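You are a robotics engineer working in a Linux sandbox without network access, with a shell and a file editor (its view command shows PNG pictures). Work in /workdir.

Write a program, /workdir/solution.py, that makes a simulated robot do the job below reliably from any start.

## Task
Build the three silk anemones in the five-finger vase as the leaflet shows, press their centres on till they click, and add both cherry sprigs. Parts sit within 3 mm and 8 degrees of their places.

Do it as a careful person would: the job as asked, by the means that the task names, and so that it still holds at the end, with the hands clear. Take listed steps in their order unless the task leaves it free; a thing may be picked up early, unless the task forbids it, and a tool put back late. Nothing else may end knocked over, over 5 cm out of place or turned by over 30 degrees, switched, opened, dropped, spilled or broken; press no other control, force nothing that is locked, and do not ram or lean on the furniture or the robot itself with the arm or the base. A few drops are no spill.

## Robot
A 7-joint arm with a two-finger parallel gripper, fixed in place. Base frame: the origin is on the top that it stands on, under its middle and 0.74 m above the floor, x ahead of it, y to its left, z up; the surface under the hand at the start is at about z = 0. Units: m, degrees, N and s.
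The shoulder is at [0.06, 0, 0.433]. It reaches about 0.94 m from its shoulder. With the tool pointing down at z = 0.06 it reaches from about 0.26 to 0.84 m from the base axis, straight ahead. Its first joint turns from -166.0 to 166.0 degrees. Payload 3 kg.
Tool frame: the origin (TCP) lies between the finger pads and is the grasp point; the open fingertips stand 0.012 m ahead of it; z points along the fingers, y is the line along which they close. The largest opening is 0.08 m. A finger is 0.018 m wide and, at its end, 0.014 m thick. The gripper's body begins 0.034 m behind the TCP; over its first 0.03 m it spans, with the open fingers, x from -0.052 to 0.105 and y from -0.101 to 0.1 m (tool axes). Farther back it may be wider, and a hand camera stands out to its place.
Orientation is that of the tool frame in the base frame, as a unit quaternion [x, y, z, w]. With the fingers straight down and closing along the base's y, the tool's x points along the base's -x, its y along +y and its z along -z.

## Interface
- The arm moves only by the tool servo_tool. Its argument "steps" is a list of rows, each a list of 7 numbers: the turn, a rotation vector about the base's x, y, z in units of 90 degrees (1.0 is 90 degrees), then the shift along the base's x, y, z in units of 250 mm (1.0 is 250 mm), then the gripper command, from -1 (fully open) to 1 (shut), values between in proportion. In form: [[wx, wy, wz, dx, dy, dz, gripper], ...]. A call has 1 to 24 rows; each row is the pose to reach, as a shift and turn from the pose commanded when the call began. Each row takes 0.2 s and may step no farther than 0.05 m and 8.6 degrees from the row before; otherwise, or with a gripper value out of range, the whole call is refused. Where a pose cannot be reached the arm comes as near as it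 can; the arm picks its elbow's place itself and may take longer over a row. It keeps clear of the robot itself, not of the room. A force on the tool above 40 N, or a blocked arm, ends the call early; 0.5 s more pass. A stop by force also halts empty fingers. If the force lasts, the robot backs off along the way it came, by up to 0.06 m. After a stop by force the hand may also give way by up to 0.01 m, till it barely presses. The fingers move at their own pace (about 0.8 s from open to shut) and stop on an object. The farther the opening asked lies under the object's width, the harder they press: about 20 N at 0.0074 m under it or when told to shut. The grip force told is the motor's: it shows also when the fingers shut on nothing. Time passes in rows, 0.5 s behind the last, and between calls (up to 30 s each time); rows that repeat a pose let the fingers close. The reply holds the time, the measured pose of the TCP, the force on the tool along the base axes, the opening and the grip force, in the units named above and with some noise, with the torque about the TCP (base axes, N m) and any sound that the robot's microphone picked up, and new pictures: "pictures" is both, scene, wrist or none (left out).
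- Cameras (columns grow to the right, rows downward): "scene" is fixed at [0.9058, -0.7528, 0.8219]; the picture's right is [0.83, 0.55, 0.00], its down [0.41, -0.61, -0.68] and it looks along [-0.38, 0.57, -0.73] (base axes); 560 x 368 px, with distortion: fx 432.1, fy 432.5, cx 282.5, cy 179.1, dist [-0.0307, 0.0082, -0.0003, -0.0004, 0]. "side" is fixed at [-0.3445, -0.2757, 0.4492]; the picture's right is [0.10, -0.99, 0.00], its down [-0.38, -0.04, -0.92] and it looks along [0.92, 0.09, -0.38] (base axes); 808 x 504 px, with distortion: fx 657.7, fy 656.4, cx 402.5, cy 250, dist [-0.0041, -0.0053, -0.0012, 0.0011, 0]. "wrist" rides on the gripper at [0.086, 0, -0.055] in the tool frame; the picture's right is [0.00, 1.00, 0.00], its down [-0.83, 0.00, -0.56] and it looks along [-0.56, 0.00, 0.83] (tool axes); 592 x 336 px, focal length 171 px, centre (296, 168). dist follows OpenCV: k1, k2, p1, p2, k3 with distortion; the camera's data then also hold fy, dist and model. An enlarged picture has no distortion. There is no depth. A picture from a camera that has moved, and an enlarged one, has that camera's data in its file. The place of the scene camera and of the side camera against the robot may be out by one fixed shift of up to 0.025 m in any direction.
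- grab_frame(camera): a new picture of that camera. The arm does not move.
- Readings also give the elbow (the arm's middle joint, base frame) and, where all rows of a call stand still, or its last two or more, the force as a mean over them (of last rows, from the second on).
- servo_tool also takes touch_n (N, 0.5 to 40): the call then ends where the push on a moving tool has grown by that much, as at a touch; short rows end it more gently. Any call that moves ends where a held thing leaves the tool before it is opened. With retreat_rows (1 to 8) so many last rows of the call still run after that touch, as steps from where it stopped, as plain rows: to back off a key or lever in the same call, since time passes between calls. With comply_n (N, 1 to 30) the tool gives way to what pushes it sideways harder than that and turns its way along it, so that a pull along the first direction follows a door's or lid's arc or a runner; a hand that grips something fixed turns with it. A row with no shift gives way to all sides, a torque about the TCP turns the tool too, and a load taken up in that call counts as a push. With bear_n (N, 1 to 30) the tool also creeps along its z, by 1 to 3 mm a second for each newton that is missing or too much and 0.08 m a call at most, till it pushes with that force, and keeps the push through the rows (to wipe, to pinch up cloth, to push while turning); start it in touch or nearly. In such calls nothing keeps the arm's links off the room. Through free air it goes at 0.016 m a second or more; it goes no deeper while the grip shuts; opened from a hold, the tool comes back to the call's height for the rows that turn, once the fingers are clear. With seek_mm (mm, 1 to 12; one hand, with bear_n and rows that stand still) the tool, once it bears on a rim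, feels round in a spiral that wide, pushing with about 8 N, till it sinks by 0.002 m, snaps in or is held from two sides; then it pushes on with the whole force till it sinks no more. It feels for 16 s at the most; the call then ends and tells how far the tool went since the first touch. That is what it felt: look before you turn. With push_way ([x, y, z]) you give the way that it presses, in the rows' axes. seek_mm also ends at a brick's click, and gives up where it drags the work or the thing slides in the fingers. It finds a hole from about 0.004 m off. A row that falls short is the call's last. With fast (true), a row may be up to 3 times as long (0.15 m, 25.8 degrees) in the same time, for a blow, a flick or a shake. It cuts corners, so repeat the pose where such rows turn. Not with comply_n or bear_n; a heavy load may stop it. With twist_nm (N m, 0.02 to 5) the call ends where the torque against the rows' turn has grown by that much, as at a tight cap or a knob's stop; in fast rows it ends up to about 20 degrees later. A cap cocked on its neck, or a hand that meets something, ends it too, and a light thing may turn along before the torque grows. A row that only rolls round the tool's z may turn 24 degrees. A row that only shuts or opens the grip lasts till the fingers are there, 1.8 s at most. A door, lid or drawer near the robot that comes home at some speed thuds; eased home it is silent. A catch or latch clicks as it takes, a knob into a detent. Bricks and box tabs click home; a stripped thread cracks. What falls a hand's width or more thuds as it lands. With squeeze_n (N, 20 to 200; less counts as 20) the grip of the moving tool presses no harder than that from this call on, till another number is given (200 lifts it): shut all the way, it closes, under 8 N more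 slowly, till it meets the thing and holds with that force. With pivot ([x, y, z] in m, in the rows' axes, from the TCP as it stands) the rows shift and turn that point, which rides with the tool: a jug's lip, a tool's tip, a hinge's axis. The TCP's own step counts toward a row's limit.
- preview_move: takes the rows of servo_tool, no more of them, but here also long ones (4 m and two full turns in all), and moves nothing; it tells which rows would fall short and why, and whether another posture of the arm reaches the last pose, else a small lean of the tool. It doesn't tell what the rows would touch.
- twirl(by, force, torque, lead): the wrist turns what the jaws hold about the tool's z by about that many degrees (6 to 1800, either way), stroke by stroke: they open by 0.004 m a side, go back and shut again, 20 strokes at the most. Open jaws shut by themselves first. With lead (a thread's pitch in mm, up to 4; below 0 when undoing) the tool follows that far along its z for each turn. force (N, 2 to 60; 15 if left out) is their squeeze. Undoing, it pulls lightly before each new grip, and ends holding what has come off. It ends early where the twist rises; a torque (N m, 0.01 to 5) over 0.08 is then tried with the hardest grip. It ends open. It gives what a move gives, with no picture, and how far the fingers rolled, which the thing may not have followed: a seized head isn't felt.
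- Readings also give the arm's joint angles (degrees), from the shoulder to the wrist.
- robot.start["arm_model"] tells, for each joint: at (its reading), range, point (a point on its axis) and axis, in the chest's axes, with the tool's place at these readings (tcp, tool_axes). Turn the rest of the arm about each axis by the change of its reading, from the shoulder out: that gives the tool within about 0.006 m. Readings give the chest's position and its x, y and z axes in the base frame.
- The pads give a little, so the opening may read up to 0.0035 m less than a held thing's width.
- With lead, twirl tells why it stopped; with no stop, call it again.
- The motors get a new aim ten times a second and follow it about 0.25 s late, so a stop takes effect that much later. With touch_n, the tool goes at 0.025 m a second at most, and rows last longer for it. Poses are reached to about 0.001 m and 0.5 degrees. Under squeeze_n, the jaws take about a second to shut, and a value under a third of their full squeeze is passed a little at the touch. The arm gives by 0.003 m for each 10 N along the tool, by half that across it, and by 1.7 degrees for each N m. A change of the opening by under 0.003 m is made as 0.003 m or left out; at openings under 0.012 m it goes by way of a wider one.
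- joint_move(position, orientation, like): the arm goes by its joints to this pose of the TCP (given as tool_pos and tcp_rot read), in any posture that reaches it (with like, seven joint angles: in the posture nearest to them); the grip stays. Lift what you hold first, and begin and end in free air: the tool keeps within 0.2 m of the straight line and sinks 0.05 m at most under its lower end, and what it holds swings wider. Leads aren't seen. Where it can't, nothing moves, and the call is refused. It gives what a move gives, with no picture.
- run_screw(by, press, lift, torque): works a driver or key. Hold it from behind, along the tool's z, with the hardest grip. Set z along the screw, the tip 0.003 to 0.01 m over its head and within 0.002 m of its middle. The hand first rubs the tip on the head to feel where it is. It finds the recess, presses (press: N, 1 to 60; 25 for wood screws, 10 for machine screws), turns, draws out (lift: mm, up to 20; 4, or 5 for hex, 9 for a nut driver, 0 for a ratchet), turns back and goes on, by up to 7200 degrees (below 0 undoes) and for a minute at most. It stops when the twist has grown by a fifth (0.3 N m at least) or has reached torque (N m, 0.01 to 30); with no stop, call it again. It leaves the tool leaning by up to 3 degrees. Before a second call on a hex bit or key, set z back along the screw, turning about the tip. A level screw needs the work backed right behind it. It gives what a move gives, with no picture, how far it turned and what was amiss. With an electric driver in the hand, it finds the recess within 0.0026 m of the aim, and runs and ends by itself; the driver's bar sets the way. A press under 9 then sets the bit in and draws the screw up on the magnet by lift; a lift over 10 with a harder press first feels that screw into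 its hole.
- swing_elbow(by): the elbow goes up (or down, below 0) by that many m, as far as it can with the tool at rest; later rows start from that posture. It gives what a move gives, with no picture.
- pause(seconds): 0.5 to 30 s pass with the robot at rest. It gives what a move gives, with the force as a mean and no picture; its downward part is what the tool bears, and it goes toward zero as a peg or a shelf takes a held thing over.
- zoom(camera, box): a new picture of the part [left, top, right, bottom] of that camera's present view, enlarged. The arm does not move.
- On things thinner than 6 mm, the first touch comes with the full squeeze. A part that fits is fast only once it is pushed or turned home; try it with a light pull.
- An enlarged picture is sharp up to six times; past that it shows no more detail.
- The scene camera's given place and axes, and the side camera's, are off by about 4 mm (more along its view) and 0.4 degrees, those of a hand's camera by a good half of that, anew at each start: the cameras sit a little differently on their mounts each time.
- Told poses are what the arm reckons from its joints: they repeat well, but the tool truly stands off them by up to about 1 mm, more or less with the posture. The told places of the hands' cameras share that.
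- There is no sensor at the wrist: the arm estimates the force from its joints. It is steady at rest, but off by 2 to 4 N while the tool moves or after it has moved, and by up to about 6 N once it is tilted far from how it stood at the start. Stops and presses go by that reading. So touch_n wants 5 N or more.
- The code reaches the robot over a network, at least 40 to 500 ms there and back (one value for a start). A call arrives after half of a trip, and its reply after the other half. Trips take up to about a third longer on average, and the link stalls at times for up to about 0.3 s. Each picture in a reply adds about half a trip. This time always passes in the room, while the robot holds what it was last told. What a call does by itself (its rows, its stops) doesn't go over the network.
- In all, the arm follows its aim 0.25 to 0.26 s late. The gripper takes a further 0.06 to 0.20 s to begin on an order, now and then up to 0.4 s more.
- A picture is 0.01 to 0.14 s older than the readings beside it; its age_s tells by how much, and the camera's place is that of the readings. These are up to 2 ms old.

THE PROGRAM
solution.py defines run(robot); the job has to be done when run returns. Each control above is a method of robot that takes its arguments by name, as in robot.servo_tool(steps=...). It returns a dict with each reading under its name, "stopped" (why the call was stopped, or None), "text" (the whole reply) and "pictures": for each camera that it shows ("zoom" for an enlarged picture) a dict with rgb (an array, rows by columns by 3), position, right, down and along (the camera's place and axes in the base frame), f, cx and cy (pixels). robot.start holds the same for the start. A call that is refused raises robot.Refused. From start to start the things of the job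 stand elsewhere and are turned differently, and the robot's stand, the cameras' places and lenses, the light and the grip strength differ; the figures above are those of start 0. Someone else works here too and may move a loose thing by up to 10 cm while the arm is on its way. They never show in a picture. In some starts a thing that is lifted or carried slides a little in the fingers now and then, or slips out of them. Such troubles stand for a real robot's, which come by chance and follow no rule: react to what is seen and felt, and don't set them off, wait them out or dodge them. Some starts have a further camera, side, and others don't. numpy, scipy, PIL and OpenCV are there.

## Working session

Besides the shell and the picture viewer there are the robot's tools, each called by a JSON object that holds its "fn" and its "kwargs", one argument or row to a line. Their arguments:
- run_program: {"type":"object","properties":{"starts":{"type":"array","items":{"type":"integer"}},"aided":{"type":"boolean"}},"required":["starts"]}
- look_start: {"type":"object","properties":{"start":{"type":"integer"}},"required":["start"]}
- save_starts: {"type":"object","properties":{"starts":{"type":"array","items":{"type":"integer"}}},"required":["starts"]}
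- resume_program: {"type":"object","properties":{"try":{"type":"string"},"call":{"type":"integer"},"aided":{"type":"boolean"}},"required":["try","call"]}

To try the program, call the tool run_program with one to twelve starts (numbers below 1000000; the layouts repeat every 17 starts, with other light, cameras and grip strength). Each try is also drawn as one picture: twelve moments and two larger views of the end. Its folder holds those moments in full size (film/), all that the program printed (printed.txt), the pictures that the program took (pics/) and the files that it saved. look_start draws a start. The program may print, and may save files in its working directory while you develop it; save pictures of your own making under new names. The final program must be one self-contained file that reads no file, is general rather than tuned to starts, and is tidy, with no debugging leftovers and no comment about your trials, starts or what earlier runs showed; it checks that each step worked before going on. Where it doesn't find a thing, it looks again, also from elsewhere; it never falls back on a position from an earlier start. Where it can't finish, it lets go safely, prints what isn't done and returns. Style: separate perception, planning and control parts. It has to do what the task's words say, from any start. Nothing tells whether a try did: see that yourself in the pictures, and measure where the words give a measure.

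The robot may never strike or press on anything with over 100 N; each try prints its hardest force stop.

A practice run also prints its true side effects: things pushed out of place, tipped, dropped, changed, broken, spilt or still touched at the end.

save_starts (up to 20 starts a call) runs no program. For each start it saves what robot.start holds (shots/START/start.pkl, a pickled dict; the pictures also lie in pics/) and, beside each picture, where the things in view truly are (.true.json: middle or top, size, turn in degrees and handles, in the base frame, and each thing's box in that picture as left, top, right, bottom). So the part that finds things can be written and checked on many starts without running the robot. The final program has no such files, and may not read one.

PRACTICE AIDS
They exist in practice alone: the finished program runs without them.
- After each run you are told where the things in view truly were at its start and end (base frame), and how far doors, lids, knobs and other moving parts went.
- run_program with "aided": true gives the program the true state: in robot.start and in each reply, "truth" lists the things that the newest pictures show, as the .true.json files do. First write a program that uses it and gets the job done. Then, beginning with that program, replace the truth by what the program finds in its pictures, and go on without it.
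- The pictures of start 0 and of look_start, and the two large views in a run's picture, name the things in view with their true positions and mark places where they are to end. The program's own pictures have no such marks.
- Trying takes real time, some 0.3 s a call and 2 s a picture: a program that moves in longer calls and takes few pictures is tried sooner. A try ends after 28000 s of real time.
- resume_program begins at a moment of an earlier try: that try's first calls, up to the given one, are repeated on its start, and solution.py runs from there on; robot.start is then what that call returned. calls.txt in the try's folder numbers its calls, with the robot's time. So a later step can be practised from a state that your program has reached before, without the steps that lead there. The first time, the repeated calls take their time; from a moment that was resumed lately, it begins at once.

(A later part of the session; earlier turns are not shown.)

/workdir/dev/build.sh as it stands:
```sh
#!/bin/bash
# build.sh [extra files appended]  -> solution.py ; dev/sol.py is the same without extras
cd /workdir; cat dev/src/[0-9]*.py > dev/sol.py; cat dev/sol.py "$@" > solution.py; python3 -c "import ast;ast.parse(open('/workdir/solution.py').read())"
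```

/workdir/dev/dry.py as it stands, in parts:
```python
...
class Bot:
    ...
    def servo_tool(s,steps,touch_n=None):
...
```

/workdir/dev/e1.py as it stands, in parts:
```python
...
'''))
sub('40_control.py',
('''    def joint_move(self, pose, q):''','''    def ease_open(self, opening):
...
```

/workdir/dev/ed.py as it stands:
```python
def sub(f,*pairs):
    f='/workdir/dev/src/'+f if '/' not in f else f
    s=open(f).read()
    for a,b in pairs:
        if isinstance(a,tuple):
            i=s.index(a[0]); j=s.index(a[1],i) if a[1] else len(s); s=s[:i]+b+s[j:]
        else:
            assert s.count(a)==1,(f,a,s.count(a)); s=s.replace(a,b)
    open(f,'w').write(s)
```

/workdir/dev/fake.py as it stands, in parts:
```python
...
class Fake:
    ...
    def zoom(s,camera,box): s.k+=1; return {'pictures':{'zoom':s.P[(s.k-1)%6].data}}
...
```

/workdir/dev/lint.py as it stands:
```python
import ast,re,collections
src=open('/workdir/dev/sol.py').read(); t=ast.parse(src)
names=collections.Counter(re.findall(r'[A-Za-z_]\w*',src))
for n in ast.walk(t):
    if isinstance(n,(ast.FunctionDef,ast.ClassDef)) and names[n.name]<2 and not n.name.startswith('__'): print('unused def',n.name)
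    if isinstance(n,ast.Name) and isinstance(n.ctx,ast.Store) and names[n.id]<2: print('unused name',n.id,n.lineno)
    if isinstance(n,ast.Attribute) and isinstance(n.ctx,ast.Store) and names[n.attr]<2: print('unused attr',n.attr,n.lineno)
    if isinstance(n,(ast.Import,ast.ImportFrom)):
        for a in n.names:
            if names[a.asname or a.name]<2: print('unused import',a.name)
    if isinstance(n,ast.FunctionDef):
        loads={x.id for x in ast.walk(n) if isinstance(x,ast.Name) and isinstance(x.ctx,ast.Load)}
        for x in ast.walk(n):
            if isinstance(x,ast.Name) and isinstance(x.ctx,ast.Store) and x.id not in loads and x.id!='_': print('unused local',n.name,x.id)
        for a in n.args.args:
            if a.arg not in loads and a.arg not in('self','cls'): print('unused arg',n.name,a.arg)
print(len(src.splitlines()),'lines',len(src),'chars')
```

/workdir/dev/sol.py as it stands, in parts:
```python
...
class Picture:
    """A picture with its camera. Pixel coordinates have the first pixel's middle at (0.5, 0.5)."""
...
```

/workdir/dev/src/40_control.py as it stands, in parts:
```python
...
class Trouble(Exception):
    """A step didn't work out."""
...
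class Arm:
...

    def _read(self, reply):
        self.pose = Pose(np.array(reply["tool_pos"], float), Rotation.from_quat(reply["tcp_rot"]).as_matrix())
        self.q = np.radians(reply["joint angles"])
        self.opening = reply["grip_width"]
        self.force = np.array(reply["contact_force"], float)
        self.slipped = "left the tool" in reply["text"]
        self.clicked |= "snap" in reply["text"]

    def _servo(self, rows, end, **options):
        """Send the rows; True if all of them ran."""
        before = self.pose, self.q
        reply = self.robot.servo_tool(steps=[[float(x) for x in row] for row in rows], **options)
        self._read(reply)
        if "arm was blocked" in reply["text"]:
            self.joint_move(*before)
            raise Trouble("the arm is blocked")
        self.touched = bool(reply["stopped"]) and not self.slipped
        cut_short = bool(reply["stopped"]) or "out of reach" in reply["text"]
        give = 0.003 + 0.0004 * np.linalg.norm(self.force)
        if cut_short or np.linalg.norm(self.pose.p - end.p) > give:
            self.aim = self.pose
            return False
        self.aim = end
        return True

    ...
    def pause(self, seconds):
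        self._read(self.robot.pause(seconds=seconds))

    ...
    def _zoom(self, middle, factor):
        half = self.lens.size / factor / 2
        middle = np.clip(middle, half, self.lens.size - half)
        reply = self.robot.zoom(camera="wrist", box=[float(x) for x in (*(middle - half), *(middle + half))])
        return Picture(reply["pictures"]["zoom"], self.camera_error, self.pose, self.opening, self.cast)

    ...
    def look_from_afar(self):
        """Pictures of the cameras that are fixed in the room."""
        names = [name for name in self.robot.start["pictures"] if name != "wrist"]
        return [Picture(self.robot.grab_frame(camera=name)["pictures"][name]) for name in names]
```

```bash
cd /workdir; grep -l Traceback runs/0[5-8]*/printed.txt 2>/dev/null | tail; cd dev; python3 - <<'E'
from ed import sub
sub('40_control.py',
('''    def _read(self, reply):
''','''    def _call(self, control, **arguments):
        try:
            return control(**arguments)
        except self.robot.Refused as refusal:
            raise Trouble(f"the robot refuses a call ({refusal})") from refusal

    def _read(self, reply):
'''),
('''reply = self.robot.servo_tool(steps=[[float(x) for x in row] for row in rows], **options)''',
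 '''reply = self._call(self.robot.servo_tool, steps=[[float(x) for x in row] for row in rows], **options)'''),
('''self._read(self.robot.pause(seconds=seconds))''','''self._read(self._call(self.robot.pause, seconds=seconds))'''),
('''        reply = self.robot.zoom(camera="wrist", box=[float(x) for x in (*(middle - half), *(middle + half))])''',
 '''        reply = self._call(self.robot.zoom, camera="wrist", box=[float(x) for x in (*(middle - half), *(middle + half))])'''),
('''[Picture(self.robot.grab_frame(camera=name)["pictures"][name]) for name in names]''',
 '''[Picture(self._call(self.robot.grab_frame, camera=name)["pictures"][name]) for name in names]'''))
E
cd ..; awk 'length>120' dev/src/*.py; cat dev/dbg.py | head -120
```

```text
        reply = self._call(self.robot.zoom, camera="wrist", box=[float(x) for x in (*(middle - half), *(middle + half))])


# ---------------- development hooks ----------------
import pickle as _pk, time as _t, traceback as _tb, re as _re, sys as _sys
np.set_printoptions(precision=2, suppress=True, linewidth=200)
_N = {'pic': 0, 'call': -1, 'job': None}
_LOG = open('log.txt', 'w')
def _log(*a): print(f"[{_N['call']}]", *a, file=_LOG, flush=True)
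_zoom0 = Arm._zoom
def _zoom1(self, *a):
    p = _zoom0(self, *a); _N['pic'] += 1; _N['call'] += 1; p.n = _N['pic']
    d = dict(p.data); d['rgb'] = cv2.imencode('.png', np.asarray(d['rgb']))[1]
    _pk.dump((d, p.tool.p, p.tool.R, p.opening, p.error, p.cast), open(f"p{p.n:03d}.pkl", 'wb'))
    return p
Arm._zoom = _zoom1
_read0 = Arm._read
def _read1(self, r):
    _read0(self, r); _N['call'] += 1; _N['truth'] = r.get('truth') or _N.get('truth')
    t = r['text']
    t = _re.sub('the force on the tool changed by as much.*', 'TOUCH', t)
    rest = [l for l in t.split('\n') if not _re.match(r'(stops so far|joints allow|mean force|clock|tool_pos|tcp_rot|contact_force|moment|grip_width|gripper_force|joint angles|elbow|chest)', l) and l.strip()]
    if rest and _N['call'] > 0: _log('   ~', ' | '.join(rest)[:260], 'F', self.force)
Arm._read = _read1
_run0 = Fit.run
def _run1(self, radius):
    _run0(self, radius)
    who = _sys._getframe(1).f_code.co_name + '<' + _sys._getframe(2).f_code.co_name
    x = self.x * self.spread
    _log('  fit', who, [getattr(p, 'n', 0) for p in self.pictures], 'sup %.2f vis %.2f' % (self.support, self.visible), x[:3] * 1e3, np.degrees(x[3:6]), *([np.round(self.supports, 2)] if len(self.pictures) > 1 else []), *((x[6:9] * 1e3, np.degrees(x[9:])) if self.spread[6:].any() else ()))
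    for p in self.pictures:
        im = p.rgb.copy()
        for e in self._edges(p):
            for u, v in p.project(e.points): cv2.circle(im, (int(u), int(v)), 0, (255, 0, 255) if e.rough else (255, 255, 0), -1)
        cv2.putText(im, f"{getattr(p, 'n', 0)} {who} {self.support:.2f}", (4, 328), 0, 0.5, (255, 255, 0), 1)
        cv2.imwrite(f"f{getattr(p, 'n', 0):03d}.png", im[:, :, ::-1])
    return self
Fit.run = _run1
def _wrap(name, before=None, after=None):
    cls = next((c for c in (Job, Lookout, Mover) if hasattr(c, name)), None)
    f = getattr(cls, name)
    def g(self, *a, **k):
        if before: _log(name, before(self, *a, **k))
        try: r = f(self, *a, **k)
        except Trouble as e:
            if not getattr(e, 'seen', 0): _log('!!', name, type(e).__name__, e); e.seen = 1
            raise
        out = after and after(self, r)
        if out: _log(*((out,) if out.startswith('!!') else (name, '->', out)))
        return r
    setattr(cls, name, g)
def _state(self, step):
    _pk.dump(_dump(self), open(f"state{_N['call']:04d}.pkl", 'wb'))
    return f"{step.tube} {step.kind.name} {step.colour} cpu {_t.process_time():.0f}"
def _dump(j):
    s = j.scene
    P = lambda p: (p.kind.name, p.colour, p.spot.foot, p.spot.axis, p.sunk)
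    return dict(table=vars(s.table), **{k: getattr(s, k) and (getattr(s, k).middle, getattr(s, k).yaw) for k in ('vase', 'rack', 'leaflet')},
                loose=[P(p) for p in s.loose], stacks=[[P(p) for p in st] for st in s.stacks], err=j.arm.camera_error, q=j.arm.q, cast=j.arm.cast)
_wrap('do_step', _state, lambda j, r: r and f"!! GAVE UP {r}")
_loose = lambda j, r: '; '.join(f"{p} {(p.spot.foot[:2]*1e3).round()}" + ('' if p.spot.axis[2] > 0.9 else f" ax {p.spot.axis.round(1)}") for p in j.scene.loose)
_wrap('survey', None, lambda j, r: _loose(j, r) + f" vase {j.scene.vase}")
_wrap('pick', lambda j, p, plan, *a: f"{p} {p.spot.foot*1e3} pitch {pitch_of(p.spot.in_tool(plan.work)):.0f} cost {plan.cost:.2f} q {np.degrees(plan.q).round()}", lambda j, r: j.mover.held and f"w {j.arm.opening*1e3:.1f} held {j.mover.held.foot*1e3} {j.mover.held.axis}")
_wrap('measure_held', None, lambda j, r: '!! held not seen' if r is None else ('!! slid ' if r > 0.004 else '') + f"{r*1e3:.1f} w {j.arm.opening*1e3:.1f} held {j.mover.held.foot*1e3} {j.mover.held.axis}")
_wrap('set_down', lambda j: f"!! {j.mover.part}")
for _n in ('place', 'press', 'travel', 'take', 'check_hold', 'bring', 'shift', 'overview'): _wrap(_n)
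for _n in ('measure_entry', 'still_holds', 'sees_home', 'insert', 'release', 'locate_vase', 'reach'): _wrap(_n, None, lambda j, r, n=_n: not r and f"!! {n} false")
_wrap('find', lambda j, k, c, near=None: f"!! {c} {k.name} {near}", lambda j, r: f"{r}"); _wrap('look_again', lambda j, **k: '!!', _loose)
_wrap('examine', lambda j, k, c, place: place * 1e3)
_runjob = run
class _Proxy:
    def __init__(s, r): s.r = r
    def __getattr__(s, n):
        f = getattr(s.r, n)
        if n in ('start', 'Refused'): return f
        def g(**k):
            try: out = f(**k)
            except s.r.Refused as e:
                _log('REFUSED', n, str(e)[:60], np.round(k.get('like', 0))); raise
            if n in ('grab_frame', 'preview_move'): _N['call'] += 1
            if n == 'servo_tool' and _N.get('last'):
                a, b = _N['last'], out
                de, dp = (np.linalg.norm(np.subtract(a[x], b[x])) for x in ('elbow', 'tool_pos'))
                if de > dp + 0.04: _log('   !! elbow swung', round(de, 3), round(dp, 3), np.round(a['joint angles']), np.round(b['joint angles']))
            if 'elbow' in out: _N['last'] = {x: out[x] for x in ('elbow', 'tool_pos', 'joint angles')}
            if n == 'joint_move':
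                d = np.array(out['joint angles']) - k['like']
                if np.abs(d[[1, 3, 5]]).max() > 8 or np.abs(d).max() > 30: _log('   posture off', np.round(k['like']), np.round(d))
            return out
        return g
def run(robot):
    try: _runjob(_Proxy(robot))
    except Exception: _log(_tb.format_exc()[-1500:]); print('EXC', _tb.format_exc()[-60:])
_ff = fit_fallen
def fit_fallen(kind, *a):
    f = _ff(kind, *a); _log("FALLEN", kind.name, f and (f.middle * 1000, f.spot.axis)); return f
```

```bash
cd /workdir/dev; python3 - <<'E'
from ed import sub
sub('40_control.py',
('return control(**arguments)','return getattr(self.robot, control)(**arguments)'),
('self._call(self.robot.servo_tool,','self._call("servo_tool",'),
('self._call(self.robot.pause,','self._call("pause",'),
('self._call(self.robot.zoom,','self._call("zoom",'),
('self._call(self.robot.grab_frame,','self._call("grab_frame",'))
E
cd ..; dev/build.sh; python3 dev/lint.py; awk 'length>120' solution.py; grep -n "_call(" solution.py; grep -c "development hooks" solution.py; cp solution.py dev/final_a.py
```

```text
2907 lines 144631 chars
2123:    def _call(self, control, **arguments):
2140:        reply = self._call("servo_tool", steps=[[float(x) for x in row] for row in rows], **options)
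2195:        self._read(self._call("pause", seconds=seconds))
2218:        reply = self._call("zoom", camera="wrist", box=[float(x) for x in (*(middle - half), *(middle + half))])
2235:        return [Picture(self._call("grab_frame", camera=name)["pictures"][name]) for name in names]
0
```

{"fn": "run_program", "kwargs": {
  "starts": [1001,1002,1003,1004,1005,1006,1007,1008,1009,1010,1011,1012],
  "aided": false
}}

```text
start 1001: the program ran to its end; ended at 853 s after 664 calls; force stops 0; side effects: none; picture: runs/082_start1001/film.png
truly, at the start (base frame, m): five-finger vase middle [0.518, -0.197, 0.04], turned 92.0 degrees; short flower stem middle [0.202, -0.087, 0.065], turned -2.0 degrees; calyx middle [0.204, -0.268, 0.005], turned -54.0 degrees; large petal ring middle [0.804, -0.042, 0.009], turned 76.0 degrees; small petal ring middle [0.784, -0.195, 0.008], turned -163.0 degrees; long flower stem middle [0.334, -0.091, 0.083], turned -2.0 degrees; calyx middle [0.17, -0.323, 0.005], turned 99.0 degrees; large petal ring middle [0.701, -0.308, 0.009], turned -153.0 degrees; small petal ring middle [0.613, -0.296, 0.008], turned 94.0 degrees; short flower stem middle [0.246, -0.088, 0.065], turned -2.0 degrees; calyx middle [0.449, -0.021, 0.005], turned -33.0 degrees; large petal ring middle [0.64, -0.103, 0.009], turned -134.0 degrees; small petal ring middle [0.83, -0.128, 0.008], turned 2.0 degrees; cherry blossom sprig middle [0.378, -0.092, 0.063], turned -2.0 degrees; cherry blossom sprig middle [0.29, -0.089, 0.063], turned -2.0 degrees; flower centre middle [0.343, -0.23, 0.01], turned 26.0 degrees
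truly, at the end (base frame, m): five-finger vase middle [0.518, -0.197, 0.04], turned 92.0 degrees; short flower stem middle [0.514, -0.105, 0.106], turned -13.0 degrees; calyx middle [0.518, -0.198, 0.182], turned -51.0 degrees; large petal ring middle [0.522, -0.305, 0.156], turned 32.0 degrees; small petal ring middle [0.522, -0.306, 0.158], turned 160.0 degrees; long flower stem middle [0.518, -0.197, 0.126], turned -30.0 degrees; calyx middle [0.513, -0.094, 0.142], turned -170.0 degrees; large petal ring middle [0.518, -0.198, 0.196], turned -143.0 degrees; small petal ring middle [0.518, -0.198, 0.199], turned 105.0 degrees; short flower stem middle [0.521, -0.29, 0.106], turned -13.0 degrees; calyx middle [0.522, -0.301, 0.142], turned -93.0 degrees; large petal ring middle [0.513, -0.09, 0.156], turned -162.0 degrees; small petal ring middle [0.513, -0.089, 0.158], turned 41.0 degrees; cherry blossom sprig middle [0.519, -0.244, 0.105], turned -121.0 degrees; cherry blossom sprig middle [0.516, -0.151, 0.105], turned 93.0 degrees; flower centre middle [0.522, -0.307, 0.165], turned 16.0 degrees
Done: three anemones and two sprigs stand in the vase.

start 1002: the program ran to its end; ended at 832 s after 653 calls; force stops 0; side effects: none; picture: runs/082_start1002/film.png
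truly, at the start (base frame, m): five-finger vase middle [0.485, 0.23, 0.04], turned -128.0 degrees; short flower stem middle [0.178, 0.106, 0.065], turned 41.0 degrees; calyx middle [0.291, 0.369, 0.005], turned 99.0 degrees; large petal ring middle [0.752, 0.411, 0.009], turned 48.0 degrees; small petal ring middle [0.684, 0.273, 0.008], turned -66.0 degrees; long flower stem middle [0.277, 0.193, 0.083], turned 41.0 degrees; calyx middle [0.314, 0.052, 0.005], turned -118.0 degrees; large petal ring middle [0.365, 0.296, 0.009], turned 8.0 degrees; small petal ring middle [0.612, 0.161, 0.008], turned 47.0 degrees; short flower stem middle [0.211, 0.135, 0.065], turned 41.0 degrees; calyx middle [0.308, -0.071, 0.005], turned 52.0 degrees; large petal ring middle [0.613, 0.506, 0.009], turned 91.0 degrees; small petal ring middle [0.58, 0.382, 0.008], turned -7.0 degrees; cherry blossom sprig middle [0.311, 0.222, 0.063], turned 41.0 degrees; cherry blossom sprig middle [0.244, 0.164, 0.063], turned 41.0 degrees; flower centre middle [0.475, 0.099, 0.01], turned -149.0 degrees
truly, at the end (base frame, m): five-finger vase middle [0.485, 0.23, 0.04], turned -128.0 degrees; short flower stem middle [0.543, 0.303, 0.106], turned 28.0 degrees; calyx middle [0.421, 0.148, 0.142], turned 121.0 degrees; large petal ring middle [0.418, 0.145, 0.155], turned -70.0 degrees; small petal ring middle [0.418, 0.145, 0.158], turned -4.0 degrees; long flower stem middle [0.485, 0.23, 0.126], turned 2.0 degrees; calyx middle [0.55, 0.311, 0.142], turned -108.0 degrees; large petal ring middle [0.486, 0.231, 0.196], turned 14.0 degrees; small petal ring middle [0.486, 0.23, 0.199], turned 58.0 degrees; short flower stem middle [0.428, 0.157, 0.106], turned 21.0 degrees; calyx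 middle [0.486, 0.23, 0.182], turned 94.0 degrees; large petal ring middle [0.552, 0.314, 0.156], turned 130.0 degrees; small petal ring middle [0.552, 0.315, 0.158], turned -19.0 degrees; cherry blossom sprig middle [0.456, 0.194, 0.105], turned 52.0 degrees; cherry blossom sprig middle [0.514, 0.266, 0.106], turned 31.0 degrees; flower centre middle [0.485, 0.23, 0.206], turned -85.0 degrees
Done: three anemones and two sprigs stand in the vase.

start 1003: the program ran to its end; ended at 1443 s after 1011 calls; force stops 0; side effects: none; picture: runs/082_start1003/film.png
truly, at the start (base frame, m): five-finger vase middle [0.414, -0.091, 0.04], turned 113.0 degrees; short flower stem middle [0.116, -0.239, 0.065], turned -5.0 degrees; calyx middle [0.28, -0.115, 0.005], turned -140.0 degrees; large petal ring middle [0.663, -0.184, 0.009], turned -86.0 degrees; small petal ring middle [0.807, -0.299, 0.008], turned -158.0 degrees; long flower stem middle [0.247, -0.25, 0.083], turned -5.0 degrees; calyx middle [0.473, -0.255, 0.005], turned -57.0 degrees; large petal ring middle [0.787, -0.162, 0.009], turned 142.0 degrees; small petal ring middle [0.585, -0.229, 0.008], turned 93.0 degrees; short flower stem middle [0.16, -0.243, 0.065], turned -5.0 degrees; calyx middle [0.35, -0.257, 0.005], turned 139.0 degrees; large petal ring middle [0.692, -0.359, 0.009], turned 139.0 degrees; small petal ring middle [0.496, -0.336, 0.008], turned 37.0 degrees; cherry blossom sprig middle [0.291, -0.254, 0.063], turned -5.0 degrees; cherry blossom sprig middle [0.203, -0.247, 0.063], turned -5.0 degrees; flower centre middle [0.53, -0.238, 0.01], turned 74.0 degrees
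truly, at the end (base frame, m): five-finger vase middle [0.368, -0.05, 0.04], turned 116.0 degrees; short flower stem middle [0.328, 0.033, 0.106], turned 73.0 degrees; calyx middle [0.368, -0.05, 0.182], turned -170.0 degrees; large petal ring middle [0.415, -0.147, 0.155], turned -105.0 degrees; small petal ring middle [0.415, -0.148, 0.158], turned -167.0 degrees; long flower stem middle [0.368, -0.05, 0.126], turned 12.0 degrees; calyx middle [0.413, -0.143, 0.142], turned -42.0 degrees; large petal ring middle [0.368, -0.05, 0.196], turned 137.0 degrees; small petal ring middle [0.368, -0.05, 0.199], turned 65.0 degrees; short flower stem middle [0.408, -0.133, 0.106], turned 17.0 degrees; calyx middle [0.323, 0.043, 0.142], turned 179.0 degrees; large petal ring middle [0.321, 0.046, 0.156], turned -122.0 degrees; small petal ring middle [0.321, 0.047, 0.158], turned 57.0 degrees; cherry blossom sprig middle [0.388, -0.092, 0.105], turned 55.0 degrees; cherry blossom sprig middle [0.52, -0.152, 0.009], turned 70.0 degrees; flower centre middle [0.32, 0.048, 0.165], turned 122.0 degrees
Not done: the sprig for tube 4: it can't be taken so that it would go on.

start 1004: the program ran to its end; ended at 928 s after 723 calls; force stops 0; side effects: none; picture: runs/082_start1004/film.png
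truly, at the start (base frame, m): five-finger vase middle [0.527, -0.178, 0.04], turned 122.0 degrees; short flower stem middle [0.84, -0.119, 0.065], turned 180.0 degrees; calyx middle [0.826, -0.023, 0.005], turned 94.0 degrees; large petal ring middle [0.206, -0.119, 0.009], turned 138.0 degrees; small petal ring middle [0.374, 0.048, 0.008], turned 127.0 degrees; long flower stem middle [0.708, -0.119, 0.083], turned 180.0 degrees; calyx middle [0.82, -0.178, 0.005], turned 41.0 degrees; large petal ring middle [0.197, 0.006, 0.009], turned -102.0 degrees; small petal ring middle [0.552, 0.063, 0.008], turned -147.0 degrees; short flower stem middle [0.796, -0.119, 0.065], turned 180.0 degrees; calyx middle [0.562, -0.024, 0.005], turned -31.0 degrees; large petal ring middle [0.327, -0.071, 0.009], turned -178.0 degrees; small petal ring middle [0.291, 0.007, 0.008], turned -23.0 degrees; cherry blossom sprig middle [0.664, -0.119, 0.063], turned 180.0 degrees; cherry blossom sprig middle [0.752, -0.119, 0.063], turned 180.0 degrees; flower centre middle [0.783, 0.047, 0.01], turned -27.0 degrees
truly, at the end (base frame, m): five-finger vase middle [0.527, -0.178, 0.04], turned 122.0 degrees; short flower stem middle [0.478, -0.099, 0.106], turned -119.0 degrees; calyx middle [0.472, -0.089, 0.142], turned 96.0 degrees; large petal ring middle [0.584, -0.27, 0.155], turned -134.0 degrees; small petal ring middle [0.585, -0.271, 0.158], turned 76.0 degrees; long flower stem middle [0.527, -0.178, 0.126], turned 141.0 degrees; large petal ring middle [0.527, -0.178, 0.196], turned -112.0 degrees; small petal ring middle [0.527, -0.178, 0.199], turned -145.0 degrees; short flower stem middle [0.576, -0.257, 0.106], turned 122.0 degrees; calyx middle [0.582, -0.267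, 0.142], turned -56.0 degrees; large petal ring middle [0.47, -0.086, 0.155], turned 126.0 degrees; small petal ring middle [0.47, -0.085, 0.158], turned -83.0 degrees; cherry blossom sprig middle [0.551, -0.217, 0.105], turned -157.0 degrees; cherry blossom sprig middle [0.502, -0.139, 0.105], turned 91.0 degrees; flower centre middle [0.469, -0.084, 0.165], turned 45.0 degrees; flower centre middle [0.585, -0.272, 0.165], turned 68.0 degrees
Done: three anemones and two sprigs stand in the vase.

start 1005: the program ran to its end; ended at 924 s after 681 calls; force stops 0; side effects: none; picture: runs/082_start1005/film.png
truly, at the start (base frame, m): five-finger vase middle [0.394, -0.279, 0.04], turned -91.0 degrees; short flower stem middle [0.103, -0.203, 0.065], turned -3.0 degrees; calyx middle [0.229, -0.283, 0.005], turned 49.0 degrees; large petal ring middle [0.532, -0.12, 0.009], turned -122.0 degrees; small petal ring middle [0.597, -0.25, 0.008], turned 172.0 degrees; long flower stem middle [0.235, -0.21, 0.083], turned -3.0 degrees; calyx middle [0.13, -0.344, 0.005], turned -156.0 degrees; large petal ring middle [0.726, -0.169, 0.009], turned -130.0 degrees; small petal ring middle [0.732, -0.269, 0.008], turned -138.0 degrees; short flower stem middle [0.147, -0.205, 0.065], turned -3.0 degrees; calyx middle [0.185, -0.002, 0.005], turned 78.0 degrees; large petal ring middle [0.407, -0.093, 0.009], turned 93.0 degrees; small petal ring middle [0.515, -0.341, 0.008], turned 140.0 degrees; cherry blossom sprig middle [0.279, -0.212, 0.063], turned -3.0 degrees; cherry blossom sprig middle [0.191, -0.208, 0.063], turned -3.0 degrees; flower centre middle [0.49, -0.239, 0.01], turned -149.0 degrees
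truly, at the end (base frame, m): five-finger vase middle [0.394, -0.279, 0.04], turned -91.0 degrees; short flower stem middle [0.396, -0.186, 0.106], turned 34.0 degrees; calyx middle [0.394, -0.279, 0.182], turned 49.0 degrees; large petal ring middle [0.392, -0.386, 0.156], turned -161.0 degrees; small petal ring middle [0.392, -0.387, 0.158], turned 137.0 degrees; long flower stem middle [0.394, -0.279, 0.126], turned -11.0 degrees; calyx middle [0.396, -0.175, 0.142], turned -128.0 degrees; large petal ring middle [0.394, -0.278, 0.196], turned -121.0 degrees; small petal ring middle [0.394, -0.278, 0.199], turned 170.0 degrees; short flower stem middle [0.392, -0.371, 0.106], turned -13.0 degrees; large petal ring middle [0.396, -0.171, 0.155], turned -57.0 degrees; small petal ring middle [0.396, -0.171, 0.158], turned 89.0 degrees; cherry blossom sprig middle [0.393, -0.325, 0.106], turned -22.0 degrees; cherry blossom sprig middle [0.395, -0.233, 0.105], turned 117.0 degrees; flower centre middle [0.394, -0.279, 0.206], turned -170.0 degrees; flower centre middle [0.392, -0.388, 0.165], turned 149.0 degrees
Done: three anemones and two sprigs stand in the vase.

start 1006: the program ran to its end; ended at 1302 s after 717 calls; force stops 0; side effects: none; picture: runs/082_start1006/film.png
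truly, at the start (base frame, m): five-finger vase middle [0.451, -0.011, 0.04], turned 95.0 degrees; short flower stem middle [0.177, -0.204, 0.065], turned 20.0 degrees; calyx middle [0.298, -0.323, 0.005], turned -109.0 degrees; large petal ring middle [0.776, -0.167, 0.009], turned -113.0 degrees; small petal ring middle [0.55, -0.08, 0.008], turned 34.0 degrees; long flower stem middle [0.301, -0.159, 0.083], turned 20.0 degrees; calyx middle [0.349, -0.073, 0.005], turned 171.0 degrees; large petal ring middle [0.551, -0.211, 0.009], turned -157.0 degrees; small petal ring middle [0.424, -0.167, 0.008], turned 7.0 degrees; short flower stem middle [0.218, -0.189, 0.065], turned 20.0 degrees; calyx middle [0.207, -0.267, 0.005], turned -12.0 degrees; large petal ring middle [0.387, -0.312, 0.009], turned -149.0 degrees; small petal ring middle [0.637, -0.308, 0.008], turned -49.0 degrees; cherry blossom sprig middle [0.342, -0.144, 0.063], turned 20.0 degrees; cherry blossom sprig middle [0.259, -0.174, 0.063], turned 20.0 degrees; flower centre middle [0.326, 0.001, 0.01], turned -124.0 degrees
truly, at the end (base frame, m): five-finger vase middle [0.454, 0.089, 0.04], turned 97.0 degrees; short flower stem middle [0.442, 0.181, 0.106], turned -24.0 degrees; calyx middle [0.466, -0.014, 0.142], turned -90.0 degrees; large petal ring middle [0.467, -0.017, 0.156], turned -134.0 degrees; small petal ring middle [0.467, -0.018, 0.158], turned 94.0 degrees; long flower stem middle [0.454, 0.089, 0.126], turned 1.0 degrees; calyx middle [0.454, 0.089, 0.182], turned -78.0 degrees; large petal ring middle [0.454, 0.088, 0.196], turned -137.0 degrees; small petal ring middle [0.453, 0.089, 0.199], turned 27.0 degrees; short flower stem middle [0.465, -0.003, 0.106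], turned 26.0 degrees; calyx middle [0.441, 0.192, 0.142], turned -61.0 degrees; large petal ring middle [0.44, 0.196, 0.155], turned -167.0 degrees; small petal ring middle [0.44, 0.197, 0.158], turned -176.0 degrees; cherry blossom sprig middle [0.459, 0.043, 0.106], turned -14.0 degrees; cherry blossom sprig middle [0.448, 0.135, 0.105], turned 36.0 degrees; flower centre middle [0.454, 0.089, 0.206], turned -124.0 degrees
Not done: the centre for tube 5: no free way for the arm.

start 1007: the program ran to its end; ended at 1135 s after 732 calls; force stops 0; side effects: none; picture: runs/082_start1007/film.png
truly, at the start (base frame, m): five-finger vase middle [0.524, 0.069, 0.04], turned -89.0 degrees; short flower stem middle [0.234, 0.014, 0.065], turned 0.0 degrees; calyx middle [0.334, 0.136, 0.005], turned -132.0 degrees; large petal ring middle [0.53, -0.134, 0.009], turned 62.0 degrees; small petal ring middle [0.797, 0.07, 0.008], turned -19.0 degrees; long flower stem middle [0.366, 0.014, 0.083], turned 0.0 degrees; calyx middle [0.401, -0.047, 0.005], turned 44.0 degrees; large petal ring middle [0.741, -0.072, 0.009], turned -73.0 degrees; small petal ring middle [0.635, -0.186, 0.008], turned -16.0 degrees; short flower stem middle [0.278, 0.014, 0.065], turned 0.0 degrees; calyx middle [0.242, -0.127, 0.005], turned 87.0 degrees; large petal ring middle [0.884, -0.168, 0.009], turned -155.0 degrees; small petal ring middle [0.866, 0.02, 0.008], turned -88.0 degrees; cherry blossom sprig middle [0.41, 0.014, 0.063], turned 0.0 degrees; cherry blossom sprig middle [0.322, 0.014, 0.063], turned 0.0 degrees; flower centre middle [0.391, -0.098, 0.01], turned 17.0 degrees
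truly, at the end (base frame, m): five-finger vase middle [0.524, 0.069, 0.04], turned -89.0 degrees; short flower stem middle [0.522, 0.162, 0.106], turned -28.0 degrees; calyx middle [0.525, -0.034, 0.142], turned 177.0 degrees; large petal ring middle [0.525, -0.038, 0.156], turned 31.0 degrees; small petal ring middle [0.525, -0.039, 0.158], turned -47.0 degrees; long flower stem middle [0.524, 0.069, 0.126], turned -21.0 degrees; calyx middle [0.524, 0.07, 0.182], turned -22.0 degrees; large petal ring middle [0.524, 0.069, 0.196], turned -52.0 degrees; small petal ring middle [0.524, 0.069, 0.199], turned 25.0 degrees; short flower stem middle [0.525, -0.023, 0.106], turned 7.0 degrees; calyx middle [0.522, 0.174, 0.142], turned 118.0 degrees; large petal ring middle [0.522, 0.178, 0.155], turned -94.0 degrees; small petal ring middle [0.521, 0.178, 0.158], turned 109.0 degrees; cherry blossom sprig middle [0.524, 0.023, 0.105], turned -149.0 degrees; cherry blossom sprig middle [0.523, 0.116, 0.105], turned 90.0 degrees; flower centre middle [0.525, -0.04, 0.165], turned 6.0 degrees
Done: three anemones and two sprigs stand in the vase.

start 1008: the program ran to its end; ended at 1295 s after 844 calls; force stops 0; side effects: none; picture: runs/082_start1008/film.png
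truly, at the start (base frame, m): five-finger vase middle [0.572, 0.391, 0.04], turned -49.0 degrees; short flower stem middle [0.181, 0.083, 0.065], turned 30.0 degrees; calyx middle [0.318, 0.044, 0.005], turned 102.0 degrees; large petal ring middle [0.689, 0.421, 0.009], turned -98.0 degrees; small petal ring middle [0.686, 0.248, 0.008], turned -158.0 degrees; long flower stem middle [0.296, 0.148, 0.083], turned 30.0 degrees; calyx middle [0.44, 0.047, 0.005], turned -94.0 degrees; large petal ring middle [0.579, 0.541, 0.009], turned -59.0 degrees; small petal ring middle [0.338, 0.278, 0.008], turned 43.0 degrees; short flower stem middle [0.22, 0.104, 0.065], turned 30.0 degrees; calyx middle [0.299, 0.334, 0.005], turned -136.0 degrees; large petal ring middle [0.61, 0.2, 0.009], turned 40.0 degrees; small petal ring middle [0.782, 0.344, 0.008], turned 53.0 degrees; cherry blossom sprig middle [0.334, 0.169, 0.063], turned 30.0 degrees; cherry blossom sprig middle [0.258, 0.126, 0.063], turned 30.0 degrees; flower centre middle [0.327, -0.09, 0.01], turned -104.0 degrees
truly, at the end (base frame, m): five-finger vase middle [0.572, 0.391, 0.04], turned -49.0 degrees; short flower stem middle [0.633, 0.321, 0.106], turned 131.0 degrees; calyx middle [0.572, 0.391, 0.182], turned 136.0 degrees; large petal ring middle [0.643, 0.309, 0.155], turned -109.0 degrees; small petal ring middle [0.644, 0.309, 0.158], turned -121.0 degrees; long flower stem middle [0.572, 0.391, 0.126], turned 35.0 degrees; calyx middle [0.503, 0.469, 0.142], turned -43.0 degrees; large petal ring middle [0.572, 0.391, 0.196], turned -107.0 degrees; small petal ring middle [0.572, 0.391, 0.199], turned 2.0 degrees; short flower stem middle [0.511, 0.46, 0.106], turned 100.0 degrees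; calyx middle [0.641, 0.312, 0.142], turned -174.0 degrees; large petal ring middle [0.5, 0.472, 0.155], turned 89.0 degrees; small petal ring middle [0.5, 0.473, 0.158], turned 134.0 degrees; cherry blossom sprig middle [0.602, 0.356, 0.105], turned 15.0 degrees; cherry blossom sprig middle [0.541, 0.425, 0.105], turned 101.0 degrees; flower centre middle [0.572, 0.391, 0.206], turned -90.0 degrees
Done: three anemones and two sprigs stand in the vase.

start 1009: the program ran to its end; ended at 942 s after 747 calls; force stops 0; side effects: none; picture: runs/082_start1009/film.png
truly, at the start (base frame, m): five-finger vase middle [0.36, -0.308, 0.04], turned -93.0 degrees; short flower stem middle [-0.067, -0.206, 0.065], turned 7.0 degrees; calyx middle [0.306, -0.057, 0.005], turned -26.0 degrees; large petal ring middle [0.62, -0.384, 0.009], turned 157.0 degrees; small petal ring middle [0.702, -0.188, 0.008], turned 69.0 degrees; long flower stem middle [0.064, -0.189, 0.083], turned 7.0 degrees; calyx middle [-0.16, -0.267, 0.005], turned -148.0 degrees; large petal ring middle [0.557, -0.27, 0.009], turned -47.0 degrees; small petal ring middle [0.202, -0.333, 0.008], turned -43.0 degrees; short flower stem middle [-0.023, -0.2, 0.065], turned 7.0 degrees; calyx middle [0.129, -0.357, 0.005], turned 97.0 degrees; large petal ring middle [0.196, -0.216, 0.009], turned -28.0 degrees; small petal ring middle [0.759, -0.309, 0.008], turned -6.0 degrees; cherry blossom sprig middle [0.108, -0.183, 0.063], turned 7.0 degrees; cherry blossom sprig middle [0.021, -0.194, 0.063], turned 7.0 degrees; flower centre middle [0.186, -0.085, 0.01], turned 162.0 degrees
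truly, at the end (base frame, m): five-finger vase middle [0.36, -0.308, 0.04], turned -93.0 degrees; short flower stem middle [0.355, -0.401, 0.106], turned 84.0 degrees; calyx middle [0.36, -0.308, 0.182], turned -36.0 degrees; large petal ring middle [0.354, -0.416, 0.155], turned 120.0 degrees; small petal ring middle [0.354, -0.417, 0.158], turned 21.0 degrees; long flower stem middle [0.36, -0.308, 0.126], turned 48.0 degrees; calyx middle [0.366, -0.204, 0.142], turned -124.0 degrees; large petal ring middle [0.36, -0.309, 0.196], turned -18.0 degrees; small petal ring middle [0.361, -0.308, 0.199], turned -53.0 degrees; short flower stem middle [0.366, -0.215, 0.106], turned 118.0 degrees; calyx middle [0.354, -0.412, 0.142], turned 109.0 degrees; large petal ring middle [0.366, -0.2, 0.155], turned -39.0 degrees; small petal ring middle [0.366, -0.2, 0.158], turned 143.0 degrees; cherry blossom sprig middle [0.363, -0.262, 0.105], turned 120.0 degrees; cherry blossom sprig middle [0.357, -0.354, 0.105], turned 56.0 degrees; flower centre middle [0.36, -0.308, 0.206], turned 92.0 degrees
Done: three anemones and two sprigs stand in the vase.

start 1010: the program ran to its end; ended at 901 s after 647 calls; force stops 0; side effects: none; picture: runs/082_start1010/film.png
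truly, at the start (base frame, m): five-finger vase middle [0.379, -0.204, 0.04], turned 11.0 degrees; short flower stem middle [0.028, -0.207, 0.065], turned 5.0 degrees; calyx middle [0.217, -0.377, 0.005], turned 62.0 degrees; large petal ring middle [0.55, -0.301, 0.009], turned 158.0 degrees; small petal ring middle [0.43, -0.317, 0.008], turned -92.0 degrees; long flower stem middle [0.159, -0.195, 0.083], turned 5.0 degrees; calyx middle [0.532, -0.215, 0.005], turned 90.0 degrees; large petal ring middle [0.819, -0.333, 0.009], turned 98.0 degrees; small petal ring middle [0.709, -0.339, 0.008], turned -122.0 degrees; short flower stem middle [0.071, -0.203, 0.065], turned 5.0 degrees; calyx middle [0.228, -0.303, 0.005], turned -101.0 degrees; large petal ring middle [0.456, -0.09, 0.009], turned -132.0 degrees; small petal ring middle [0.673, -0.132, 0.008], turned 64.0 degrees; cherry blossom sprig middle [0.203, -0.191, 0.063], turned 5.0 degrees; cherry blossom sprig middle [0.115, -0.199, 0.063], turned 5.0 degrees; flower centre middle [0.234, -0.064, 0.01], turned 138.0 degrees
truly, at the end (base frame, m): five-finger vase middle [0.379, -0.204, 0.04], turned 11.0 degrees; short flower stem middle [0.288, -0.221, 0.106], turned 118.0 degrees; calyx middle [0.277, -0.224, 0.142], turned 143.0 degrees; large petal ring middle [0.273, -0.224, 0.156], turned 117.0 degrees; small petal ring middle [0.273, -0.224, 0.159], turned -68.0 degrees; long flower stem middle [0.379, -0.204, 0.126], turned 25.0 degrees; calyx middle [0.379, -0.204, 0.182], turned 48.0 degrees; large petal ring middle [0.38, -0.204, 0.196], turned -59.0 degrees; small petal ring middle [0.379, -0.204, 0.199], turned -123.0 degrees; short flower stem middle [0.47, -0.187, 0.106],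 turned 104.0 degrees; calyx middle [0.481, -0.185, 0.142], turned -98.0 degrees; large petal ring middle [0.485, -0.184, 0.155], turned -133.0 degrees; small petal ring middle [0.486, -0.184, 0.158], turned 60.0 degrees; cherry blossom sprig middle [0.424, -0.195, 0.105], turned 131.0 degrees; cherry blossom sprig middle [0.333, -0.213, 0.105], turned -50.0 degrees; flower centre middle [0.379, -0.204, 0.206], turned 108.0 degrees
Done: three anemones and two sprigs stand in the vase.

start 1011: the program ran to its end; ended at 1839 s after 1254 calls; force stops 0; side effects: none; picture: runs/082_start1011/film.png
truly, at the start (base frame, m): five-finger vase middle [0.46, -0.08, 0.04], turned 13.0 degrees; short flower stem middle [0.186, 0.076, 0.065], turned -10.0 degrees; calyx middle [0.308, -0.212, 0.005], turned -22.0 degrees; large petal ring middle [0.696, -0.239, 0.009], turned -39.0 degrees; small petal ring middle [0.648, -0.141, 0.008], turned -94.0 degrees; long flower stem middle [0.316, 0.053, 0.083], turned -10.0 degrees; calyx middle [0.102, -0.146, 0.005], turned -22.0 degrees; large petal ring middle [0.644, -0.022, 0.009], turned 116.0 degrees; small petal ring middle [0.59, -0.227, 0.008], turned -52.0 degrees; short flower stem middle [0.23, 0.068, 0.065], turned -10.0 degrees; calyx middle [0.185, -0.189, 0.005], turned 167.0 degrees; large petal ring middle [0.456, -0.24, 0.009], turned 122.0 degrees; small petal ring middle [0.794, -0.255, 0.008], turned -44.0 degrees; cherry blossom sprig middle [0.359, 0.045, 0.063], turned -10.0 degrees; cherry blossom sprig middle [0.273, 0.061, 0.063], turned -10.0 degrees; flower centre middle [0.375, -0.174, 0.01], turned -166.0 degrees
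truly, at the end (base frame, m): five-finger vase middle [0.46, -0.081, 0.04], turned 13.0 degrees; short flower stem middle [0.551, -0.059, 0.106], turned -48.0 degrees; calyx middle [0.359, -0.105, 0.142], turned 5.0 degrees; large petal ring middle [0.355, -0.106, 0.155], turned -43.0 degrees; small petal ring middle [0.355, -0.106, 0.158], turned -118.0 degrees; long flower stem middle [0.46, -0.081, 0.126], turned -52.0 degrees; calyx middle [0.46, -0.081, 0.182], turned 48.0 degrees; large petal ring middle [0.46, -0.081, 0.196], turned 48.0 degrees; small petal ring middle [0.46, -0.081, 0.199], turned 0.0 degrees; short flower stem middle [0.37, -0.102, 0.106], turned -42.0 degrees; calyx middle [0.562, -0.056, 0.142], turned -152.0 degrees; large petal ring middle [0.566, -0.055, 0.155], turned 85.0 degrees; small petal ring middle [0.647, -0.063, 0.008], turned -131.0 degrees; cherry blossom sprig middle [0.415, -0.091, 0.105], turned -47.0 degrees; cherry blossom sprig middle [0.505, -0.07, 0.105], turned 16.0 degrees; flower centre middle [0.556, -0.049, 0.162], turned 63.0 degrees
Not done: the centre for tube 5: it isn't to be seen.
Not done: the centre for tube 3: it isn't to be seen.

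start 1012: the program ran to its end; ended at 821 s after 633 calls; force stops 0; side effects: none; picture: runs/082_start1012/film.png
truly, at the start (base frame, m): five-finger vase middle [0.439, -0.241, 0.04], turned -9.0 degrees; short flower stem middle [0.092, -0.161, 0.065], turned -1.0 degrees; calyx middle [0.285, -0.36, 0.005], turned 35.0 degrees; large petal ring middle [0.672, -0.285, 0.009], turned 131.0 degrees; small petal ring middle [0.796, -0.104, 0.008], turned 151.0 degrees; long flower stem middle [0.224, -0.163, 0.083], turned -1.0 degrees; calyx middle [0.284, -0.303, 0.005], turned 5.0 degrees; large petal ring middle [0.79, -0.262, 0.009], turned -111.0 degrees; small petal ring middle [0.576, -0.402, 0.008], turned -72.0 degrees; short flower stem middle [0.136, -0.161, 0.065], turned -1.0 degrees; calyx middle [0.339, -0.116, 0.005], turned 26.0 degrees; large petal ring middle [0.393, -0.367, 0.009], turned -87.0 degrees; small petal ring middle [0.423, -0.075, 0.008], turned -43.0 degrees; cherry blossom sprig middle [0.268, -0.164, 0.063], turned -1.0 degrees; cherry blossom sprig middle [0.18, -0.162, 0.063], turned -1.0 degrees; flower centre middle [0.233, -0.03, 0.01], turned -40.0 degrees
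truly, at the end (base frame, m): five-finger vase middle [0.439, -0.241, 0.04], turned -9.0 degrees; short flower stem middle [0.53, -0.256, 0.106], turned 60.0 degrees; calyx middle [0.336, -0.225, 0.142], turned 98.0 degrees; large petal ring middle [0.545, -0.258, 0.156], turned 90.0 degrees; small petal ring middle [0.546, -0.258, 0.158], turned 107.0 degrees; long flower stem middle [0.439, -0.241, 0.126], turned -1.0 degrees; calyx middle [0.541, -0.257, 0.142], turned 19.0 degrees; large petal ring middle [0.438, -0.241, 0.196], turned -130.0 degrees; small petal ring middle [0.439, -0.241, 0.199], turned -72.0 degrees; short flower stem middle [0.347, -0.226, 0.106], turned -10.0 degrees; calyx middle [0.438, -0.241, 0.182], turned 36.0 degrees; large petal ring middle [0.332, -0.224, 0.155], turned -27.0 degrees; small petal ring middle [0.331, -0.224, 0.158], turned -63.0 degrees; cherry blossom sprig middle [0.393, -0.233, 0.105], turned 23.0 degrees; cherry blossom sprig middle [0.484, -0.248, 0.106], turned 30.0 degrees; flower centre middle [0.439, -0.241, 0.206], turned -41.0 degrees
Done: three anemones and two sprigs stand in the vase.
```

```bash
cd /workdir; ls runs/082_start1003 runs/082_start1003/film; ls runs/082_start1003/pics | tail -5;  ls runs/082_start1003/pics | wc -l; sed -n '640,660p' runs/082_start1003/calls.txt | cut -c1-260; cat dev/f.py dev/data.py dev/mkres.py
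```

```text
runs/082_start1003:
calls.txt
film
film.png
pics
printed.txt
solution.py

runs/082_start1003/film:
00_0s.png
01_40s.png
02_98s.png
03_147s.png
04_232s.png
05_323s.png
06_508s.png
07_695s.png
08_855s.png
09_1003s.png
10_1236s.png
11_1443s.png
986_zoom.png
991_zoom.json
991_zoom.png
994_zoom.json
994_zoom.png
456
640 865.9 s servo_tool
641 867.7 s servo_tool
642 871.7 s joint_move
643 872.6 s joint_move
644 873.6 s joint_move
645 874.5 s joint_move
646 875.5 s joint_move
647 876.4 s joint_move
648 877.4 s joint_move
649 878.3 s joint_move
650 879.3 s joint_move
651 880.3 s joint_move
652 881.6 s joint_move
653 882.8 s joint_move
654 884.1 s joint_move
655 885.4 s joint_move
656 885.5 s zoom
657 885.7 s zoom
658 886.6 s servo_tool
659 888.1 s servo_tool
660 889.1 s servo_tool
"""f.py cols scale run:n,n,n ... : montage of overlays (or plain pictures with p prefix)"""
from data import *
import os
ims=[]
for a in sys.argv[3:]:
    r,ns=a.split(':'); r='%03d_start%s'%(int(r.split('_')[0]),r.split('_')[1])
    for n in ns.split(','):
        f=f'/workdir/runs/{r}/f{int(n.strip("p")):03d}.png'
        if n[0]=='p' or not os.path.exists(f):
            im=pic(r,int(n.strip('p'))).rgb.copy()
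        else: im=cv2.imread(f)[:,:,::-1].copy()
        if not os.environ.get('W'): im=im[:,96:496].copy()
        cv2.putText(im,a.split(':')[0]+':'+n,(4,22),0,0.7,(255,255,0),2); ims.append(im)
mont(ims,int(sys.argv[1]),float(sys.argv[2]))
import pickle,glob,sys,numpy as np,cv2,importlib
sys.path.insert(0,'/workdir/dev')
import sol as S
from truth import truth
def start(i): return pickle.load(open(f'/workdir/shots/{i}/start.pkl','rb'))
def survey(i):
    f=glob.glob(f'/workdir/runs/00[78]_start{i}/survey.pkl')[0]
    return [S.Picture(d,None,S.Pose(p,R),o) for d,p,R,o in pickle.load(open(f,'rb'))]
def table(i): return S.find_table([S.Picture(p) for k,p in start(i)['pictures'].items() if k!='side'])
def mont(ims,cols,scale=1,name='/workdir/dev/m.png'):
    ims=[cv2.resize(i,None,fx=scale,fy=scale,interpolation=cv2.INTER_AREA if scale<1 else cv2.INTER_CUBIC) if scale!=1 else i for i in ims]
    H=max(i.shape[0] for i in ims); W=max(i.shape[1] for i in ims)
    rows=(len(ims)+cols-1)//cols
    out=np.zeros((H*rows,W*cols,3),np.uint8)
    for k,i in enumerate(ims): out[k//cols*H:k//cols*H+i.shape[0],k%cols*W:k%cols*W+i.shape[1]]=i
    cv2.imwrite(name,out[:,:,::-1])
def dots(p,pts,im=None,col=(255,255,0),r=0):
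    im=p.rgb.copy() if im is None else im
    for u,v in p.project(np.reshape(pts,(-1,3))):
        if abs(u)<1e4 and abs(v)<1e4: cv2.circle(im,(int(u),int(v)),r,col,1)
    return im
def old(f,err=None,opening=0.08):
    d=pickle.load(open('/workdir/runs/'+f+'.pkl','rb'))
    return S.Picture(d,err,S.Pose(np.array(d['tool_pos']),np.array(d['tool_R'])) if 'tool_R' in d else None,opening)
def show(p,edges,k=1,im=None,col=(255,255,0)):
    im=cv2.resize(p.rgb,None,fx=k,fy=k,interpolation=cv2.INTER_CUBIC) if im is None else im
    for e in edges:
        for u,v in p.project(e.points)*k:
            if abs(u)<1e4 and abs(v)<1e4: cv2.circle(im,(int(u),int(v)),0 if k<2 else 1,(255,0,255) if e.rough else col,-1)
    return im
KINDS={k.name:k for k in (S.LONG_STEM,S.SHORT_STEM,S.SPRIG,S.CALYX,S.LARGE_RING,S.SMALL_RING,S.CENTRE)}
def rundir(run): return '/workdir/runs/'+run if isinstance(run,str) else glob.glob(f'/workdir/runs/{run:03d}_*')[0]
def pic(run,n):
    d,p,R,o,e,*c=pickle.load(open(rundir(run)+f'/p{n:03d}.pkl','rb'))
    d=dict(d); d['rgb']=cv2.imdecode(d['rgb'],1); return S.Picture(d,e,S.Pose(p,R),o,*c)
def job(run,call=None):
    import fake
    d=rundir(run); i=int(d.split('start')[1].split('_')[0])%17
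    f=sorted(glob.glob(d+'/state*.pkl'))[-1] if call is None else d+f'/state{call:04d}.pkl'
    st=pickle.load(open(f,'rb')); j=S.Job(fake.Fake(i)); s=j.scene
    t=st['table']; s.table=S.Table(t['middle'],t['yaw'] if 'yaw' in t else np.arctan2(t['along'][1],t['along'][0]))
    for k,c in (('vase',S.Vase),('rack',S.Rack),('leaflet',S.Leaflet)): setattr(s,k,st[k] and c(*st[k]))
    P=lambda p:S.Part(KINDS[p[0]],p[1],S.Spot(p[2],p[3]),p[4])
    s.loose=[P(p) for p in st['loose']]; s.stacks=[[P(p) for p in x] for x in st['stacks']]
    j.arm.camera_error=st['err']; j.arm.q=st['q']; j.arm.cast=st.get('cast'); return j
"""mkres.py run call : solution.py that goes on from the state saved at that call"""
import sys,base64,subprocess,glob,re
run,call=sys.argv[1],int(sys.argv[2])
raw=open(f'/workdir/runs/{run}/state{call:04d}.pkl','rb').read()
open('/workdir/dev/res.py','w').write(f'''
import base64 as _b64
_ST = _pk.loads(_b64.b64decode({base64.b64encode(raw)!r}))
_N['call'] += {call} - 2
def _prep(j):
    st, s = _ST, j.scene
    K = {{k.name: k for k in (LONG_STEM, SHORT_STEM, SPRIG, CALYX, LARGE_RING, SMALL_RING, CENTRE)}}
    s.table = Table(st['table']['middle'], st['table']['yaw'])
    for k, c in (('vase', Vase), ('rack', Rack), ('leaflet', Leaflet)): setattr(s, k, st[k] and c(*st[k]))
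    P = lambda p: Part(K[p[0]], p[1], Spot(p[2], p[3]), p[4])
    s.loose = [P(p) for p in st['loose']]; s.stacks = [[P(p) for p in x] for x in st['stacks']]
    j.arm.camera_error, j.arm.cast = st['err'], st['cast']
    done = [x for x in STEPS if j.placed(x)]; f = j.do_step
    j.do_step = lambda x: None if x in done or {len(sys.argv) > 3} and STEPS.index(x) >= len(done) + {int(sys.argv[3]) if len(sys.argv) > 3 else 0} else f(x)
Job.prepare = _prep
_runjob = lambda robot: Job(_Shim(robot)).run()
''')
subprocess.run('cd /workdir; dev/build.sh dev/dbg.py dev/shim.py dev/res.py '+' '.join(sys.argv[4:]),shell=True)
```

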